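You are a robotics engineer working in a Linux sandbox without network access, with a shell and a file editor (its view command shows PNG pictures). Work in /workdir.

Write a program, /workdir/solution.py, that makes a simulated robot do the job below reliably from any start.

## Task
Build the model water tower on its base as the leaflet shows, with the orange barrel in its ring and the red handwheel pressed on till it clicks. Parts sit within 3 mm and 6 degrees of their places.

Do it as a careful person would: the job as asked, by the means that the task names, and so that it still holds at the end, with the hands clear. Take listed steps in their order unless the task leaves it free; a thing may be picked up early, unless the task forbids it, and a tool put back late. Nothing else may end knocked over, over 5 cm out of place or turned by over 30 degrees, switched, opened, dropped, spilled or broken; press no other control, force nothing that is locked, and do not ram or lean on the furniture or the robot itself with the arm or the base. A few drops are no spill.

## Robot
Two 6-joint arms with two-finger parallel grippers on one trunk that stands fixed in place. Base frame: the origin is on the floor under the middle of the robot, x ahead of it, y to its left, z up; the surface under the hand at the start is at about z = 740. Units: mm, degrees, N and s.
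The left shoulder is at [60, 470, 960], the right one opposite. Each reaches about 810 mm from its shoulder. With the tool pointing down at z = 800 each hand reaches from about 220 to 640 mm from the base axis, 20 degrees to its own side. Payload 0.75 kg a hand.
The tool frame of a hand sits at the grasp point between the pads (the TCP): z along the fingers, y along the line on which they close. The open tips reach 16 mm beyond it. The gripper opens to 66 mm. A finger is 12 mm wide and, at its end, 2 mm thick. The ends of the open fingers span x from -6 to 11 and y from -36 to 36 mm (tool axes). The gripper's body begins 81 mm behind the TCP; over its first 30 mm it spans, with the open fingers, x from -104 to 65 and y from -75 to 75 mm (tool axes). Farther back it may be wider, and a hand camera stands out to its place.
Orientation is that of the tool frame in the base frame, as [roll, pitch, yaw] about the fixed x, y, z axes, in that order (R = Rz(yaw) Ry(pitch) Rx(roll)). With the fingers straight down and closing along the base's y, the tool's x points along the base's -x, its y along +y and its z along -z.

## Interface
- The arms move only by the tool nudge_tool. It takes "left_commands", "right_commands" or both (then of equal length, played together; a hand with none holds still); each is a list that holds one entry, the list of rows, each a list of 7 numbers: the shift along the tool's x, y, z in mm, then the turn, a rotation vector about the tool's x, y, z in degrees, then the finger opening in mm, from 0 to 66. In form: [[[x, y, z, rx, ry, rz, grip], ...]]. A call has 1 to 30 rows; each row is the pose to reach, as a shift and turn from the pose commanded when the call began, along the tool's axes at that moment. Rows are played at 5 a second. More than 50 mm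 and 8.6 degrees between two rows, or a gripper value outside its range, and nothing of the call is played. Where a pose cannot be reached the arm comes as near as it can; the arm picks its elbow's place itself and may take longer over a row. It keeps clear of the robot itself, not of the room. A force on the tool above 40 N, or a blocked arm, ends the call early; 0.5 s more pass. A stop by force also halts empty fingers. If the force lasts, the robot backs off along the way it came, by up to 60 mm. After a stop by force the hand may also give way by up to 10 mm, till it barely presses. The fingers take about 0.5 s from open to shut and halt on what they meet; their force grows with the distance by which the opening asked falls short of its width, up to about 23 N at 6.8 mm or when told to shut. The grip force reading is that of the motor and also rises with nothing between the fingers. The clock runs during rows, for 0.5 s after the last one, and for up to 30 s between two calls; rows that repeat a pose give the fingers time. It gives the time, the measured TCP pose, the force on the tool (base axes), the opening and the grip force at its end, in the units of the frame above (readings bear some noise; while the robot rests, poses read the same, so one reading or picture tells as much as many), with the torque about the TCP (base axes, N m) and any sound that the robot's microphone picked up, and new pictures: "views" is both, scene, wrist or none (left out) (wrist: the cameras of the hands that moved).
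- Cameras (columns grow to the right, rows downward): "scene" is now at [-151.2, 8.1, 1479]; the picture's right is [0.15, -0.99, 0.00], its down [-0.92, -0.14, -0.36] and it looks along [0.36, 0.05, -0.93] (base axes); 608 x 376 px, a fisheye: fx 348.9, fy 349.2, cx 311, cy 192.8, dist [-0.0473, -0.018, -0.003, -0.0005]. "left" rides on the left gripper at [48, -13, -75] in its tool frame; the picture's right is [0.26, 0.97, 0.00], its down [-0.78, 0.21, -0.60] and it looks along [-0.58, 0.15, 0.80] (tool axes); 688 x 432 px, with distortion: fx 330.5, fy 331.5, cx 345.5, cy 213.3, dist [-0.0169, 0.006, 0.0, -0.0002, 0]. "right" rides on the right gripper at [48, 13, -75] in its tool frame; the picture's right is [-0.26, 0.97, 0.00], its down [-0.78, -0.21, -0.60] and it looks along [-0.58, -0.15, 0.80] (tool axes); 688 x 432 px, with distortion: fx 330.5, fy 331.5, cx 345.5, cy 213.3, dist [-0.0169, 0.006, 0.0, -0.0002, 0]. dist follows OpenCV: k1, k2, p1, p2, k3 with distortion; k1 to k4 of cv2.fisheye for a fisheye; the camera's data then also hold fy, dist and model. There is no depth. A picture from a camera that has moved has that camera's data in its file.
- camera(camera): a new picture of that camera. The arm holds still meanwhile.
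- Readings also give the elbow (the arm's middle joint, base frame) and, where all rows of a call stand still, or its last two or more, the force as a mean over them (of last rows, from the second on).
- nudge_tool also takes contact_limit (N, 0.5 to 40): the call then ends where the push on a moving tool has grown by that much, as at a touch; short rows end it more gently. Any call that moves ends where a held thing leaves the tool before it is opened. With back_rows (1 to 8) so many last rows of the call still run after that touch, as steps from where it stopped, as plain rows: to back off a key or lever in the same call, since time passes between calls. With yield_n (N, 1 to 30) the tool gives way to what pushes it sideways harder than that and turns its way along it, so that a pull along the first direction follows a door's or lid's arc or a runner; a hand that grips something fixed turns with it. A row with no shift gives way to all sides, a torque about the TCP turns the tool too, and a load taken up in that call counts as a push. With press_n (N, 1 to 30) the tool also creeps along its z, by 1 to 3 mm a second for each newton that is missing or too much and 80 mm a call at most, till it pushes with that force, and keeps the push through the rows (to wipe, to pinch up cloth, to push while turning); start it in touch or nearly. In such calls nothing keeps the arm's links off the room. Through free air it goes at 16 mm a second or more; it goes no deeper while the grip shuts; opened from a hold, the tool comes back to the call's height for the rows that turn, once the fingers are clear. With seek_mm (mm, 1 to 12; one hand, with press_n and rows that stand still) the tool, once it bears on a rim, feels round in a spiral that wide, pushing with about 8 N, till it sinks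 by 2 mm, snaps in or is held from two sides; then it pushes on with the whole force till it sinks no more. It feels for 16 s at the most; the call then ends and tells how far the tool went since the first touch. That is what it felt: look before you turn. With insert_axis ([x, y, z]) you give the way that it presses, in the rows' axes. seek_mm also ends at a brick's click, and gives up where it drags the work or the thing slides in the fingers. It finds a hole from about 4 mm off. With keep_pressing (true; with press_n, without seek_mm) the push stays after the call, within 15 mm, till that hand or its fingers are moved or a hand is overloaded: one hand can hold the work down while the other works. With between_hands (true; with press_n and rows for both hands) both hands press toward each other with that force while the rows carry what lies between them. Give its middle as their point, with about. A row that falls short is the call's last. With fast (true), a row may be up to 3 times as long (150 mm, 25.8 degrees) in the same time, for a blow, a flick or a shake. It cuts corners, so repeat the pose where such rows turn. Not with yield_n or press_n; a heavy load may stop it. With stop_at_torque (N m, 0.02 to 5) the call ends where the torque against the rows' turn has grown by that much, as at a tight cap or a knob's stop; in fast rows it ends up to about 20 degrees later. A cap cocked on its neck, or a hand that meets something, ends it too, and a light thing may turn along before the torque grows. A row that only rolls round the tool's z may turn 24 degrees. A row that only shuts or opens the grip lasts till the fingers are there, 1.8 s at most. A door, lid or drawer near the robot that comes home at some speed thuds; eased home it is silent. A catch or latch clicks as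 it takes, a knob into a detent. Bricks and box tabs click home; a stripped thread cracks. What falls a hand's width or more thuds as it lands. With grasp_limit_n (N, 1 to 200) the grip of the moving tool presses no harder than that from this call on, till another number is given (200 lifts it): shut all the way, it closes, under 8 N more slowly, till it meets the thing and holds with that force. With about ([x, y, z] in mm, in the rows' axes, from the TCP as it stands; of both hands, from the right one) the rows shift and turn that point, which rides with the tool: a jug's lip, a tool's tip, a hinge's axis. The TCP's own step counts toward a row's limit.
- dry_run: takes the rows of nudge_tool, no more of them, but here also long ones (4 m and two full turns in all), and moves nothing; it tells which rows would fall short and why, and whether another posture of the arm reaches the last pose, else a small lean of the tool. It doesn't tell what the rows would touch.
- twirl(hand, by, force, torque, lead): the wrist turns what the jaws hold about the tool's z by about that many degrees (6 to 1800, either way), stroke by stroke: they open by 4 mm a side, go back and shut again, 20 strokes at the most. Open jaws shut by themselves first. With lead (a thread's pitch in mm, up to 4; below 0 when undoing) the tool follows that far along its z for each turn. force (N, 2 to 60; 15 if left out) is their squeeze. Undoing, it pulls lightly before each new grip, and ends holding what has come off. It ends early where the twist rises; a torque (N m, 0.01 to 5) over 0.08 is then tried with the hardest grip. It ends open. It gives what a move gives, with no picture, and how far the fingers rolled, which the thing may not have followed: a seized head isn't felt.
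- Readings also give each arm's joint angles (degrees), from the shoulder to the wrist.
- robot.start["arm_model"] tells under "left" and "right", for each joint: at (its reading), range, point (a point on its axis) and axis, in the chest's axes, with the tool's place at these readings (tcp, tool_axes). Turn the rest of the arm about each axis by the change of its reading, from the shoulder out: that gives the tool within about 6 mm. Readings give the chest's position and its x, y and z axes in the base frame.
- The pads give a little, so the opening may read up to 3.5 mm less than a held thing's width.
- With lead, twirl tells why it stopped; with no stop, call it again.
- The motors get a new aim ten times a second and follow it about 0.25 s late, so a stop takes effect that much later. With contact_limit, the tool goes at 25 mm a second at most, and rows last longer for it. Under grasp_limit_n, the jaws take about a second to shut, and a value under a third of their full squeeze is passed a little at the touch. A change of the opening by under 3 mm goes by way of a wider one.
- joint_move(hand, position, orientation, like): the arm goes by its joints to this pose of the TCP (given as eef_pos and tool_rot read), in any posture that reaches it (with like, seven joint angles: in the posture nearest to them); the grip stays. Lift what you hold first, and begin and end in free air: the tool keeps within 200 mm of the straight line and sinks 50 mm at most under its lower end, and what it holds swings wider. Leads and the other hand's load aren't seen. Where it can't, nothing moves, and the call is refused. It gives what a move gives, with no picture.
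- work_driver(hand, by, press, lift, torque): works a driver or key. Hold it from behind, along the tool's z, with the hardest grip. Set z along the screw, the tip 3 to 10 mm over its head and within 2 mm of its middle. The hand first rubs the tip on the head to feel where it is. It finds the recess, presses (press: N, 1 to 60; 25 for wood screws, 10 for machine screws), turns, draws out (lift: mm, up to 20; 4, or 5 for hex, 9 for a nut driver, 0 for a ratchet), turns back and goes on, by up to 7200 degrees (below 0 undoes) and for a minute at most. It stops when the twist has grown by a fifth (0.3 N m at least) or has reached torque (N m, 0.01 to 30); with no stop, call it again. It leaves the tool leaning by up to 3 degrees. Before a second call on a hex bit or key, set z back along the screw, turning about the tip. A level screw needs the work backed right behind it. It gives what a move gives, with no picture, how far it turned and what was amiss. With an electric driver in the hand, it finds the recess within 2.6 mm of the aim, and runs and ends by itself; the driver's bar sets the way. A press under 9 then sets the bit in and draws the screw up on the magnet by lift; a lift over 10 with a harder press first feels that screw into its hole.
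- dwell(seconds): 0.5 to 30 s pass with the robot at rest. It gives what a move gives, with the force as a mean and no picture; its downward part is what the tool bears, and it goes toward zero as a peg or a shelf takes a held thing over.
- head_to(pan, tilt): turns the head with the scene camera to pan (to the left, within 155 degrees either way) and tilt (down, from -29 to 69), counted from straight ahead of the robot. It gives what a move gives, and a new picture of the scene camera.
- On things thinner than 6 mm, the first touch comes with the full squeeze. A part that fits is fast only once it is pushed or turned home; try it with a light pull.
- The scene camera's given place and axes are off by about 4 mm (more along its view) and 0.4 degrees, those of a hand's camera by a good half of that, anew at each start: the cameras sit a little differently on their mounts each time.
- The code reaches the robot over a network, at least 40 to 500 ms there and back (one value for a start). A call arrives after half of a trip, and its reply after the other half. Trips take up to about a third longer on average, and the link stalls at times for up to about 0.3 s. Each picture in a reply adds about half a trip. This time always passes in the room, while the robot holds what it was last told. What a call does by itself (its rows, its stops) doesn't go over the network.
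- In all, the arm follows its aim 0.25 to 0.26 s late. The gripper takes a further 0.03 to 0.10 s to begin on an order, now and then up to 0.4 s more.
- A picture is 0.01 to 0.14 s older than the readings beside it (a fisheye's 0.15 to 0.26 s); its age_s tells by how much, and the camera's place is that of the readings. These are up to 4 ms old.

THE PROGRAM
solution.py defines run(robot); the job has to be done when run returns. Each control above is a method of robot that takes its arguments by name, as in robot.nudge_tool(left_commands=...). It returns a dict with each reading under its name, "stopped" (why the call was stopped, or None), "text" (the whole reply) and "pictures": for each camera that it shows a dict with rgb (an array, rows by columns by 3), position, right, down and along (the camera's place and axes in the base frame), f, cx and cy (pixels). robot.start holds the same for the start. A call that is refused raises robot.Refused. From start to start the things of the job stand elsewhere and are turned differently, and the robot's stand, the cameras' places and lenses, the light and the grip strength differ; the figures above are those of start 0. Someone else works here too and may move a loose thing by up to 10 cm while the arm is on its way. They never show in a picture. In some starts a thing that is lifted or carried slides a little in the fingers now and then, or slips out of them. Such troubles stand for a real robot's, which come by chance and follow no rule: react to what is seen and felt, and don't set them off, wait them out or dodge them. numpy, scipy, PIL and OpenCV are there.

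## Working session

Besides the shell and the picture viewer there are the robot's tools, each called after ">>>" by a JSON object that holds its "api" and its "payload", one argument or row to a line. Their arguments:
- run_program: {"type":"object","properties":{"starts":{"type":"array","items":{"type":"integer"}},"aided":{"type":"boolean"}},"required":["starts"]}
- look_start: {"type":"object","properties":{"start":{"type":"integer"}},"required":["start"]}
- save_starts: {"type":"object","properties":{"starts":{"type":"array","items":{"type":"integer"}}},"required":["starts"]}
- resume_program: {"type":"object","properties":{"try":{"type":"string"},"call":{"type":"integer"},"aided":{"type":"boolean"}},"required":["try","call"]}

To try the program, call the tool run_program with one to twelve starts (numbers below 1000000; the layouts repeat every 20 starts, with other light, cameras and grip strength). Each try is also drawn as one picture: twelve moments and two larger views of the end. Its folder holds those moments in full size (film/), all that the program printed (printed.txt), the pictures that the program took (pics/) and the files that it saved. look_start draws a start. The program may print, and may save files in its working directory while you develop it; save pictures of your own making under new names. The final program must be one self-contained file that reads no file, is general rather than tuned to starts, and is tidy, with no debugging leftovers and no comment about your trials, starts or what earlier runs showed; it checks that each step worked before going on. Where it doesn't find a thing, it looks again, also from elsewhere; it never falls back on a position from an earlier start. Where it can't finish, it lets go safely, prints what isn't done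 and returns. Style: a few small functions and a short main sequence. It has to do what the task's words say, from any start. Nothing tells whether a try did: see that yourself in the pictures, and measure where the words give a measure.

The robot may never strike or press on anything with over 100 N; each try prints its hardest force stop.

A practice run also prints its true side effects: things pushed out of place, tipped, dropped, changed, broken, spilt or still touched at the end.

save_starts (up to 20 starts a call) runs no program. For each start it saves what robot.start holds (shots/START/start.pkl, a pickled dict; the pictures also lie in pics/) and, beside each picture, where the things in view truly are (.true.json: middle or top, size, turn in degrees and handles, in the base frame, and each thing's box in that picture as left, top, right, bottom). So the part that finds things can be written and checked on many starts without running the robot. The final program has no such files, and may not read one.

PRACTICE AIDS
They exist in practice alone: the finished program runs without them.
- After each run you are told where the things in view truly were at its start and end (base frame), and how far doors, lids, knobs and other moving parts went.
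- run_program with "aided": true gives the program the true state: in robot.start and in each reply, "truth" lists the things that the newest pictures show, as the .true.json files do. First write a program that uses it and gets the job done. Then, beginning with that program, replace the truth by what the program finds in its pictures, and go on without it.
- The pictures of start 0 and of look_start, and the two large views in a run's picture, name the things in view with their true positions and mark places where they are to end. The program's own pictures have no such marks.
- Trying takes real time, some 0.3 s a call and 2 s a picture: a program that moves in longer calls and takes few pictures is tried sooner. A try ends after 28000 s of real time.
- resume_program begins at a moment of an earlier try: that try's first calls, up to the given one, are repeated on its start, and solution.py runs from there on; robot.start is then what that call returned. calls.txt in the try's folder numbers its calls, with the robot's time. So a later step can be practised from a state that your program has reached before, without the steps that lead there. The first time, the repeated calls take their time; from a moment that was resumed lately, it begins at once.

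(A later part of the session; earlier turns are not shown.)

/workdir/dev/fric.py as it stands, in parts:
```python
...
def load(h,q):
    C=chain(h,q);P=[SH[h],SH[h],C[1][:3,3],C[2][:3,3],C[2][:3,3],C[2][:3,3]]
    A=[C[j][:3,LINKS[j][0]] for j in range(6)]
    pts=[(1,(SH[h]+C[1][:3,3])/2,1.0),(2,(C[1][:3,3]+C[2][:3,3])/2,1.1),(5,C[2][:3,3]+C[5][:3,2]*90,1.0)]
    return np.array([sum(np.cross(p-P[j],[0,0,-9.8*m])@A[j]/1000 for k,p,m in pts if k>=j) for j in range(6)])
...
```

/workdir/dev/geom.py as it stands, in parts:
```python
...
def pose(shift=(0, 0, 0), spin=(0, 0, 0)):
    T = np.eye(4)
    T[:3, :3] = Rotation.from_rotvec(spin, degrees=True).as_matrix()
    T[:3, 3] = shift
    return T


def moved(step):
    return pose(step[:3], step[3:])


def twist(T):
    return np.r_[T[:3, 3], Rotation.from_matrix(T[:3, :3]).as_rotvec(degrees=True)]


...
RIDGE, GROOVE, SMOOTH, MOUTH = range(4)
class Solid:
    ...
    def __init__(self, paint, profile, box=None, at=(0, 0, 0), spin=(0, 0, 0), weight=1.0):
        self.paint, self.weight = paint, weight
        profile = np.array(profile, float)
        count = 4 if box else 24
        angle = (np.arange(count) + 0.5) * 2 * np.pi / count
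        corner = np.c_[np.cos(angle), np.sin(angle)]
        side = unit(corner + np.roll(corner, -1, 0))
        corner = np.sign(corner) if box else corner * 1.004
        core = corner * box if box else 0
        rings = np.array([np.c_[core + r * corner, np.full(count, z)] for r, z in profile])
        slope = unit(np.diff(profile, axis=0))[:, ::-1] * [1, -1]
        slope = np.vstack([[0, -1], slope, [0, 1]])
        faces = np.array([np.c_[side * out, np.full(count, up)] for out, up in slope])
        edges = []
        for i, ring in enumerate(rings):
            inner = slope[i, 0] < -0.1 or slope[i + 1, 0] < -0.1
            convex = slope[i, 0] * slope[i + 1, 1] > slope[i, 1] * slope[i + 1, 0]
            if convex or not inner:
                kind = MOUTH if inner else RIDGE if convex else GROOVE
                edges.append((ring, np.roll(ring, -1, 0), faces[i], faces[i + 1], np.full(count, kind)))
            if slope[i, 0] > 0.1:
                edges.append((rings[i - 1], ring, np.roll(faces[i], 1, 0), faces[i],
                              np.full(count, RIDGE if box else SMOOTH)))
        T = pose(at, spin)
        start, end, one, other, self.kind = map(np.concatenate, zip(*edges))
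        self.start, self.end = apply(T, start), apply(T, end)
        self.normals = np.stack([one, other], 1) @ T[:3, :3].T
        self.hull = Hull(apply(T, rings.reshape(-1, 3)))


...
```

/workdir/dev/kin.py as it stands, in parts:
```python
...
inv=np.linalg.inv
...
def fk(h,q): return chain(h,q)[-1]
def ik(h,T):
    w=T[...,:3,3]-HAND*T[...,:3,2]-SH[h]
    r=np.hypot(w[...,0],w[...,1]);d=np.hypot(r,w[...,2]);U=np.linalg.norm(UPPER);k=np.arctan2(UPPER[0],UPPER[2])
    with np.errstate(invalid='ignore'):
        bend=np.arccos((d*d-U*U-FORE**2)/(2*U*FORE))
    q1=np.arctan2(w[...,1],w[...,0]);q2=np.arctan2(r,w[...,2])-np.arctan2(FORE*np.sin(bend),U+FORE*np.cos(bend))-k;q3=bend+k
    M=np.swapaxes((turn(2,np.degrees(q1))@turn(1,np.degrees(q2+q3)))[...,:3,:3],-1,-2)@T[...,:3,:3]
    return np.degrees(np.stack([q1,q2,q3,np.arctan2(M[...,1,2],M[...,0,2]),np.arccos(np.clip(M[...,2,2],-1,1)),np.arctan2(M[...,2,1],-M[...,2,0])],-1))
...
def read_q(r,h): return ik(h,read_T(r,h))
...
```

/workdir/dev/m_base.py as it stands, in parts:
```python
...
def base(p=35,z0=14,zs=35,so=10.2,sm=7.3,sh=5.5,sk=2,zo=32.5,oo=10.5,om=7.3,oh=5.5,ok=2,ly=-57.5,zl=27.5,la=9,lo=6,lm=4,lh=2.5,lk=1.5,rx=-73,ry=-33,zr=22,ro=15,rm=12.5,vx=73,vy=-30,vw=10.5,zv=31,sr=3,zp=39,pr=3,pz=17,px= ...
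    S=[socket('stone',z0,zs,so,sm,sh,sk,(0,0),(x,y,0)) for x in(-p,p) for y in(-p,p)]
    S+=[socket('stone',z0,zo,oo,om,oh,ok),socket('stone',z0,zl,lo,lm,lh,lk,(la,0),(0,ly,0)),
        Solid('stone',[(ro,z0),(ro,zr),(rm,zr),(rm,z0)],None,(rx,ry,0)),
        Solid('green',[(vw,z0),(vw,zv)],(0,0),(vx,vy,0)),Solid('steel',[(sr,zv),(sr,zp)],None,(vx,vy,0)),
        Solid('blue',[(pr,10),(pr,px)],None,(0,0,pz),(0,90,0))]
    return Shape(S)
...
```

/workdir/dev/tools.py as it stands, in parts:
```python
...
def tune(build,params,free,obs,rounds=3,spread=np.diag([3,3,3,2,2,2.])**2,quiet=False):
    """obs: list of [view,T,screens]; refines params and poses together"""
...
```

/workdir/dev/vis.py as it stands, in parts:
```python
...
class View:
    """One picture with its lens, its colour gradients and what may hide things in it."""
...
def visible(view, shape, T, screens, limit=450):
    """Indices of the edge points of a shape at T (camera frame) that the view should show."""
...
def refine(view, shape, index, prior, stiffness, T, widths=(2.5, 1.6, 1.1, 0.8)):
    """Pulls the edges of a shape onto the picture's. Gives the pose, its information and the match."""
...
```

View /workdir/dev/v/a.png

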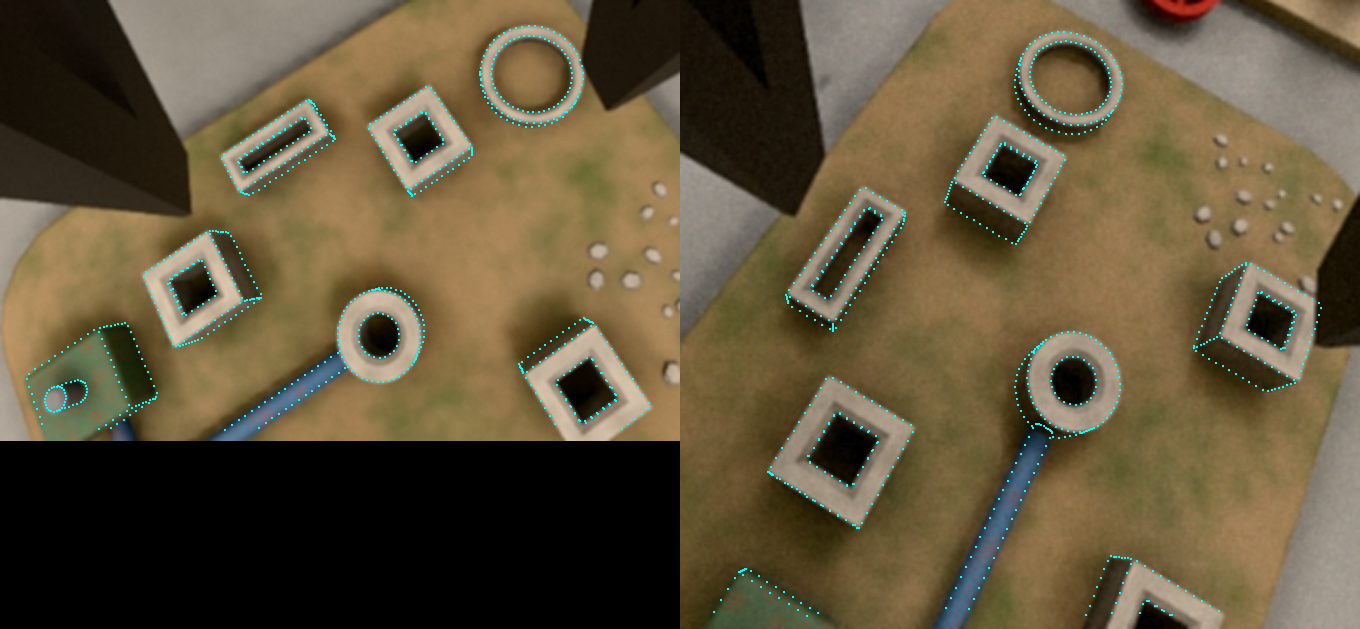

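```bash
cd /workdir; python3 - <<'EOF'
s=open('dev/geom.py').read()
s=s.replace("""                kind = MOUTH if inner else RIDGE if convex else GROOVE
""","""                faint = inner and 0.3 < slope[i + 1, 1] < 0.95
                kind = SMOOTH if faint else MOUTH if inner else RIDGE if convex else GROOVE
""")
open('dev/geom.py','w').write(s)
EOF
cat > dev/m_base3.py <<'EOF'
from m_base import *
cv2.setNumThreads(1)
P=pickle.load(open('dev/p_base.pkl','rb'));P.update(sm=6.6,sh=5,sk=1.5,om=6.6,oh=5,ok=1.5,lm=3.8,lh=2.3,lk=1.5,pr=2.8,pz=19.5)
meta=pickle.load(open('dev/meta7.pkl','rb'))
good=sorted(meta,key=lambda m:m['T'][2,3])[:120:2]
obs=[[View(m['pic']),m['T'],()] for m in good]
P=tune(base,P,[k for k in P if k not in('p','zs','px','sm','om','lm','pr','pz')],obs,7)
pickle.dump(P,open('dev/p_base.pkl','wb'));del obs
S=base(**P)
for m in meta:
    v=View(m['pic']);i=visible(v,S,m['T'],(),900)
    m['T'],m['I'],m['m']=refine(v,S,i,m['T'],np.eye(6)*.01,m['T'],(1.6,1.1,.8,.8))
pickle.dump(meta,open('dev/meta7.pkl','wb'))
pickle.dump([{k:x for k,x in m.items() if k!='pic'} for m in meta],open('dev/meta7s.pkl','wb'))
print(np.median([np.sqrt(np.diag(inv(m['I']))) for m in meta],0))
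EOF
OMP_NUM_THREADS=1 python3 dev/m_base3.py
cat > dev/calib.py <<'EOF'
from tools import *
from fric import load
from scipy.optimize import least_squares
meta=pickle.load(open('dev/meta7s.pkl','rb'))
def run(f,mode,verbose=False):
    M=[m for m in meta if m['f']==f]
    L=pickle.load(open(f,'rb'))['log'];S=[l['s'] for l in L if l['tag']=='edge']
    for m,s in zip(M,S):
        h=m['h'];m['q']=kin.read_q(m['r'],h);m['G']=load(h,m['q']);m['s']=s
    mount={h:pose(np.mean([twist(inv(kin.fk(h,m['q']))@m['C'])[:3] for m in M if m['h']==h],0),np.mean([twist(inv(kin.fk(h,m['q']))@m['C'])[3:] for m in M if m['h']==h],0)) for h in kin.SH}
    for m in M: m['qq']=kin.ik(m['h'],m['C']@inv(mount[m['h']]))
    def res(x,raw=False):
        B=M[0]['B']@pose(x[:3],[0,0,x[3]]);out=[]
        for m in M:
            a=x[5:].reshape(2,-1,6)[int(m['h']=='right')]
            q=m['qq']+a[0]
            if 'flex' in mode: q=q+a[2]*m['G']*[0,.1,.2,1,1,0]
            if 'back' in mode: q=q+a[3]*m['s']
            if 'sign' in mode: q=q+a[4]*np.tanh(m['G']/.1)
            if 'gain' in mode: q=q+a[5]*np.radians(m['qq']-[0,45,60,0,60,0])
            if 'sin' in mode: q=q+a[5]*np.sin(np.radians(q))+a[6]*np.cos(np.radians(q))
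            C=kin.fk(m['h'],q)@mount[m['h']]@moved(a[1])
            T=m['T'].copy();T[:3,3]*=1+x[4]/100
            e=twist(inv(T)@inv(C)@B);out.append(e if raw else e/[1,1,1,.3,.3,.3])
        if raw: return np.array(out)
        return np.r_[np.ravel(out),x[:5]/[10,10,10,1,5],(x[5:].reshape(2,7,6)/np.array([[3]*6,[3,3,3,.3,.3,.3],[3]*6,[1]*6,[1]*6,[3]*6,[3]*6])).ravel()]
    s=least_squares(res,np.zeros(5+84),loss='soft_l1',f_scale=2,max_nfev=12)
    r=res(s.x,True);print(f[9:16],mode,'res',r[:22].std(0),r[22:].std(0),'B,scale',s.x[:5])
    if verbose: print(np.hstack(s.x[5:].reshape(2,7,6))[[0,1,2,3,4,5,6]])
if __name__=='__main__':
    f=sorted({m['f'] for m in meta})
    for mode in ('','flex','flex back','flex sign','flex gain'): run(f[0],mode)
    run(f[0],'flex back sign gain',1);run(f[2],'flex back sign gain',1)
EOF
time OMP_NUM_THREADS=1 python3 dev/calib.py
```

```text
match 0.735 60 {'z0': 15.96, 'so': 10.1, 'sh': 5.02, 'sk': 1.44, 'zo': 29.6, 'oo': 10.29, 'oh': 5.02, 'ok': 1.5, 'ly': -56.89, 'zl': 25.71, 'la': 8.75, 'lo': 5.96, 'lh': 2.34, 'lk': 1.53, 'rx': -71.97, 'ry': -34.05, 'zr': 21.36, 'ro': 14.32, 'rm': 11.27, 'vx': 71.74, 'vy': -29.19, 'vw': 10.6, 'zv': 30.83, 'sr': 2.63, 'zp': 39.39}
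[0.2  0.18 0.31 0.25 0.22 0.09]
start0/  res [0.22 0.27 0.28 0.12 0.09 0.05] [0.31 0.3  0.4  0.08 0.17 0.05] B,scale [-2.57 -0.44 -2.59 -0.22  2.68]
start0/ flex res [0.19 0.23 0.19 0.12 0.09 0.05] [0.29 0.29 0.4  0.09 0.16 0.04] B,scale [-0.67 -1.44 -0.59 -0.13  2.5 ]
start0/ flex back res [0.19 0.23 0.16 0.11 0.09 0.04] [0.31 0.28 0.37 0.09 0.15 0.05] B,scale [-0.72 -1.42 -0.75 -0.13  2.6 ]
start0/ flex sign res [0.2  0.23 0.19 0.11 0.09 0.04] [0.28 0.3  0.39 0.09 0.15 0.04] B,scale [-0.61 -1.42 -0.57 -0.13  2.51]
start0/ flex gain res [0.18 0.19 0.19 0.11 0.08 0.04] [0.29 0.28 0.37 0.09 0.15 0.05] B,scale [ 0.75 -1.69  0.65 -0.08  1.55]
start0/ flex back sign gain res [0.17 0.2  0.17 0.1  0.08 0.04] [0.3  0.28 0.34 0.09 0.14 0.05] B,scale [ 0.64 -1.88  0.46 -0.08  1.64]
[[-0.15 -0.19  1.03 -1.4  -1.45 -1.52 -1.11 -0.08  0.75  4.63  0.28  2.65]
 [-0.79 -0.07 -0.17  0.04  0.19  0.13  1.21  0.01 -2.82 -0.04  0.07  0.07]
 [ 0.   -0.55  0.31 -0.35 -0.22  0.   -0.   -0.79  0.1  -0.48 -0.11 -0.  ]
 [-0.   -0.02  0.01 -0.01 -0.01 -0.    0.01 -0.    0.02  0.01 -0.01  0.01]
 [-0.   -0.02  0.11  0.04 -0.02 -0.   -0.   -0.01  0.08  0.07  0.02 -0.  ]
 [-0.35 -0.22 -0.71 -0.12 -0.33 -0.01 -0.4  -0.16 -0.75  0.04 -0.34 -0.02]
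 [-0.   -0.    0.   -0.    0.   -0.    0.    0.    0.    0.    0.    0.  ]]
start12 flex back sign gain res [0.12 0.15 0.21 0.09 0.08 0.04] [0.4  0.28 0.25 0.11 0.13 0.05] B,scale [-0.79 -0.89 -2.26 -0.29  1.94]
[[-1.84  0.28 -0.19  3.53 -1.02  2.59  1.14 -0.32 -0.25 -1.72 -0.97 -1.25]
 [-0.77 -1.1  -0.22  0.03  0.03  0.06  0.66  1.6   2.19 -0.17  0.24  0.15]
 [ 0.    0.09 -0.04  0.39  0.64 -0.   -0.    0.23  0.46  0.16 -0.23 -0.  ]
 [ 0.    0.   -0.01  0.01  0.01 -0.01 -0.01  0.01 -0.01  0.01 -0.   -0.03]
 [ 0.    0.03 -0.02 -0.05 -0.1   0.   -0.   -0.04 -0.03 -0.05  0.02 -0.  ]
 [-0.32 -0.52 -0.42  0.08 -0.11  0.02 -0.28 -0.54 -0.22 -0.08 -0.04  0.  ]
 [-0.    0.    0.   -0.   -0.   -0.    0.    0.    0.    0.    0.    0.  ]]
real	0m42.026s
user	0m41.689s
sys	0m0.194s
```

```bash
cd /workdir; ls dev; ls runs
```

```text
__pycache__
an1.py
ba0.pkl
ba0.py
calib.py
fric.py
geom.py
kin.py
kin0.py
m_base.py
m_base2.py
m_base3.py
meta7.pkl
meta7s.pkl
mont.py
p_base.pkl
tools.py
v
vis.py
002_start1
003_start4
004_start13
005_start13
006_start13
006_start4
007_start0
007_start1
007_start12
007_start13
007_start15
007_start6
008_start13
008_start6
```

```bash
cd /workdir/dev; cat kin.py fric.py geom.py
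```

```text
import numpy as np
from scipy.spatial.transform import Rotation
UPPER=np.array([59.55,0,300.]); FORE=300.; HAND=199.7
LIM=np.array([[-175,175],[-104,70],[2,178],[-175,175],[-105,126],[-175,175.]])
SH={'left':np.array([60,470,960.]),'right':np.array([60,-470,960.])}
SIGN={'left':np.array([-1,1,1,-1,1,-1.]),'right':np.ones(6)}
def rot(v): return Rotation.from_rotvec(v,degrees=True).as_matrix()
def rotvec(R): return Rotation.from_matrix(R).as_rotvec(degrees=True)
def pose(p=(0,0,0),R=np.eye(3)):
    T=np.eye(4);T[:3,:3]=R;T[:3,3]=p;return T
def turn(axis,a):
    a=np.radians(a);c,s=np.cos(a),np.sin(a);i,j=(axis+1)%3,(axis+2)%3
    T=np.zeros(np.shape(a)+(4,4));T[...,3,3]=T[...,axis,axis]=1
    T[...,i,i]=T[...,j,j]=c;T[...,j,i]=s;T[...,i,j]=-s
    return T
inv=np.linalg.inv
LINKS=[(2,(0,0,0)),(1,UPPER),(1,(0,0,FORE)),(2,(0,0,0)),(1,(0,0,0)),(2,(0,0,HAND))]
def chain(h,q):
    q=np.asarray(q,float);T=pose(SH[h]);out=[]
    for j,(ax,l) in enumerate(LINKS):
        T=T@turn(ax,q[...,j])@pose(l);out.append(T)
    return out
def fk(h,q): return chain(h,q)[-1]
def ik(h,T):
    w=T[...,:3,3]-HAND*T[...,:3,2]-SH[h]
    r=np.hypot(w[...,0],w[...,1]);d=np.hypot(r,w[...,2]);U=np.linalg.norm(UPPER);k=np.arctan2(UPPER[0],UPPER[2])
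    with np.errstate(invalid='ignore'):
        bend=np.arccos((d*d-U*U-FORE**2)/(2*U*FORE))
    q1=np.arctan2(w[...,1],w[...,0]);q2=np.arctan2(r,w[...,2])-np.arctan2(FORE*np.sin(bend),U+FORE*np.cos(bend))-k;q3=bend+k
    M=np.swapaxes((turn(2,np.degrees(q1))@turn(1,np.degrees(q2+q3)))[...,:3,:3],-1,-2)@T[...,:3,:3]
    return np.degrees(np.stack([q1,q2,q3,np.arctan2(M[...,1,2],M[...,0,2]),np.arccos(np.clip(M[...,2,2],-1,1)),np.arctan2(M[...,2,1],-M[...,2,0])],-1))
def tool(p,yaw,lean,spin=0): return pose(p)@turn(2,yaw)@turn(1,180-lean)@turn(2,spin)
def read_T(r,h): return pose(r[h+'_eef_pos'],Rotation.from_euler('xyz',r[h+'_tool_rot'],degrees=True).as_matrix())
def read_q(r,h): return ik(h,read_T(r,h))
def cam_T(p): 
    return pose(p['position'],Rotation.from_matrix(np.array([p['right'],p['down'],p['along']]).T).as_matrix())
def rows_for(h,qc,qs,g):
    I=inv(fk(h,qc));rows=[]
    for q in qs:
        D=I@fk(h,q);rows.append([*map(float,D[:3,3]),*map(float,rotvec(D[:3,:3])),float(g)])
    return rows
def steps(h,a,b,mm=40,deg=7.5):
    n=1
    while True:
        qs=a+(b-a)*np.linspace(0,1,n+1)[:,None];T=fk(h,qs);D=inv(T[:-1])@T[1:]
        if np.linalg.norm(D[:,:3,3],axis=1).max()<mm and np.linalg.norm(rotvec(D[:,:3,:3]),axis=1).max()<deg: return list(qs[1:])
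        n+=1
import pickle,sys,glob
sys.path.insert(0,'/workdir/dev')
from kin import *
np.set_printoptions(precision=2,suppress=True,linewidth=200)
def load(h,q):
    C=chain(h,q);P=[SH[h],SH[h],C[1][:3,3],C[2][:3,3],C[2][:3,3],C[2][:3,3]]
    A=[C[j][:3,LINKS[j][0]] for j in range(6)]
    pts=[(1,(SH[h]+C[1][:3,3])/2,1.0),(2,(C[1][:3,3]+C[2][:3,3])/2,1.1),(5,C[2][:3,3]+C[5][:3,2]*90,1.0)]
    return np.array([sum(np.cross(p-P[j],[0,0,-9.8*m])@A[j]/1000 for k,p,m in pts if k>=j) for j in range(6)])
if __name__=='__main__':
  for f in sorted(glob.glob('runs/007_*/log.pkl')):
    L=pickle.load(open(f,'rb'))['log']
    for h in SH:
        I=[i for i,l in enumerate(L) if l['tag']=='edge' and l['h']==h]
        E=np.array([read_q(L[i]['r'],h)-L[i]['qc'] for i in I]);S=np.array([L[i]['s'] for i in I]);G=np.array([load(h,L[i]['qc']) for i in I])
        Dr=np.array([(read_T(L[i+1]['r'],h)-read_T(L[i]['r'],h))[:3,3] for i in I])
        out=[]
        for j in range(6):
            X=np.c_[np.ones(len(I)),-S[:,j]]
            if j in(1,2): X=np.c_[G[:,j],-S[:,j]*abs(G[:,j])]
            c=np.linalg.lstsq(X,E[:,j],rcond=None)[0];out.append(f'{c} {np.std(E[:,j]-X@c):.2f}')
        print(f[9:16],h[0],' | '.join(out),'relax',np.linalg.norm(Dr,axis=1).mean().round(2))
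  print(np.c_[G[:,1:3],S[:,1:3],E[:,1:3]][np.lexsort((G[:,1],S[:,1]))])
import cv2
import numpy as np
from numpy.linalg import inv, norm
from scipy.spatial import ConvexHull
from scipy.spatial.transform import Rotation


# ---------------------------------------------------------------- poses (4 x 4; mm, degrees)

def pose(shift=(0, 0, 0), spin=(0, 0, 0)):
    T = np.eye(4)
    T[:3, :3] = Rotation.from_rotvec(spin, degrees=True).as_matrix()
    T[:3, 3] = shift
    return T


def moved(step):
    return pose(step[:3], step[3:])


def twist(T):
    return np.r_[T[:3, 3], Rotation.from_matrix(T[:3, :3]).as_rotvec(degrees=True)]


def turn(axis, angle):
    """Turns about x, y or z (axis 0, 1, 2); the angle may be an array."""
    c, s = np.cos(np.radians(angle)), np.sin(np.radians(angle))
    i, j = (axis + 1) % 3, (axis + 2) % 3
    T = np.zeros(np.shape(angle) + (4, 4))
    T[..., 3, 3] = T[..., axis, axis] = 1
    T[..., i, i] = T[..., j, j] = c
    T[..., j, i], T[..., i, j] = s, -s
    return T


def apply(T, points):
    return np.asarray(points, float) @ np.swapaxes(T[..., :3, :3], -1, -2) + T[..., None, :3, 3]


def unit(v):
    return v / (norm(v, axis=-1, keepdims=True) + 1e-12)


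def heading(T):
    return np.degrees(np.arctan2(T[..., 1, 0] - T[..., 0, 1], T[..., 0, 0] + T[..., 1, 1]))


def tilt(T):
    return np.degrees(np.arccos(np.clip(T[..., 2, 2], -1, 1)))


# ---------------------------------------------------------------- solids

RIDGE, GROOVE, SMOOTH, MOUTH = range(4)


class Solid:
    """A profile of (radius, z) points swept round a circle, or round a rectangle of half sides box."""

    def __init__(self, paint, profile, box=None, at=(0, 0, 0), spin=(0, 0, 0), weight=1.0):
        self.paint, self.weight = paint, weight
        profile = np.array(profile, float)
        count = 4 if box else 24
        angle = (np.arange(count) + 0.5) * 2 * np.pi / count
        corner = np.c_[np.cos(angle), np.sin(angle)]
        side = unit(corner + np.roll(corner, -1, 0))
        corner = np.sign(corner) if box else corner * 1.004
        core = corner * box if box else 0
        rings = np.array([np.c_[core + r * corner, np.full(count, z)] for r, z in profile])
        slope = unit(np.diff(profile, axis=0))[:, ::-1] * [1, -1]
        slope = np.vstack([[0, -1], slope, [0, 1]])
        faces = np.array([np.c_[side * out, np.full(count, up)] for out, up in slope])
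        edges = []
        for i, ring in enumerate(rings):
            inner = slope[i, 0] < -0.1 or slope[i + 1, 0] < -0.1
            convex = slope[i, 0] * slope[i + 1, 1] > slope[i, 1] * slope[i + 1, 0]
            if convex or not inner:
                faint = inner and 0.3 < slope[i + 1, 1] < 0.95
                kind = SMOOTH if faint else MOUTH if inner else RIDGE if convex else GROOVE
                edges.append((ring, np.roll(ring, -1, 0), faces[i], faces[i + 1], np.full(count, kind)))
            if slope[i, 0] > 0.1:
                edges.append((rings[i - 1], ring, np.roll(faces[i], 1, 0), faces[i],
                              np.full(count, RIDGE if box else SMOOTH)))
        T = pose(at, spin)
        start, end, one, other, self.kind = map(np.concatenate, zip(*edges))
        self.start, self.end = apply(T, start), apply(T, end)
        self.normals = np.stack([one, other], 1) @ T[:3, :3].T
        self.hull = Hull(apply(T, rings.reshape(-1, 3)))


class Hull:
    def __init__(self, points):
        hull = ConvexHull(points)
        self.corners = hull.points[hull.vertices]
        self.planes = np.unique(hull.equations.round(4), axis=0)
        self.middle = (self.corners.min(0) + self.corners.max(0)) / 2
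        self.radius = norm(self.corners - self.middle, axis=1).max()

    def gap(self, points):
        """Roughly how far the points lie outside."""
        return (points @ self.planes[:, :3].T + self.planes[:, 3]).max(-1)

    def hides(self, eye, points, margin):
        ray = points - eye
        near = norm(np.cross(unit(ray), self.middle - eye), axis=1) < self.radius + margin
        rate = ray[near] @ self.planes[:, :3].T
        with np.errstate(divide='ignore', invalid='ignore'):
            cut = (margin - self.planes[:, 3] - self.planes[:, :3] @ eye) / rate
        enter = np.where(rate < 0, cut, 0).max(1, initial=0)
        leave = np.where(rate >= 0, cut, 1).min(1, initial=1)
        near[near] = enter < leave
        return near


class Shape:
    """A rigid thing: its solids, and points along their edges."""

    def __init__(self, solids, spacing=2.0):
        self.solids = solids
        self.hulls = [s.hull for s in solids]
        self.corners = np.vstack([h.corners for h in self.hulls])
        start, end, normals, kind = (np.concatenate([getattr(s, key) for s in solids])
                                     for key in ('start', 'end', 'normals', 'kind'))
        owner = np.concatenate([np.full(len(s.kind), i) for i, s in enumerate(solids)])
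        count = np.ceil(norm(end - start, axis=1) / spacing).astype(int) * [solids[i].weight > 0 for i in owner]
        self.edge = np.repeat(np.arange(len(count)), count)
        self.share = np.concatenate([(np.arange(n) + 0.5) / n for n in count if n])[:, None] if count.any() else np.zeros((0, 1))
        self.points = start[self.edge] * (1 - self.share) + end[self.edge] * self.share
        self.along = unit(end - start)[self.edge]
        self.normals, self.kind, self.owner = normals[self.edge], kind[self.edge], owner[self.edge]
        self.weight = np.array([s.weight for s in solids])[self.owner] * np.minimum(1, (norm(end - start, axis=1) / np.maximum(count, 1))[self.edge] / spacing * 1.3)
```

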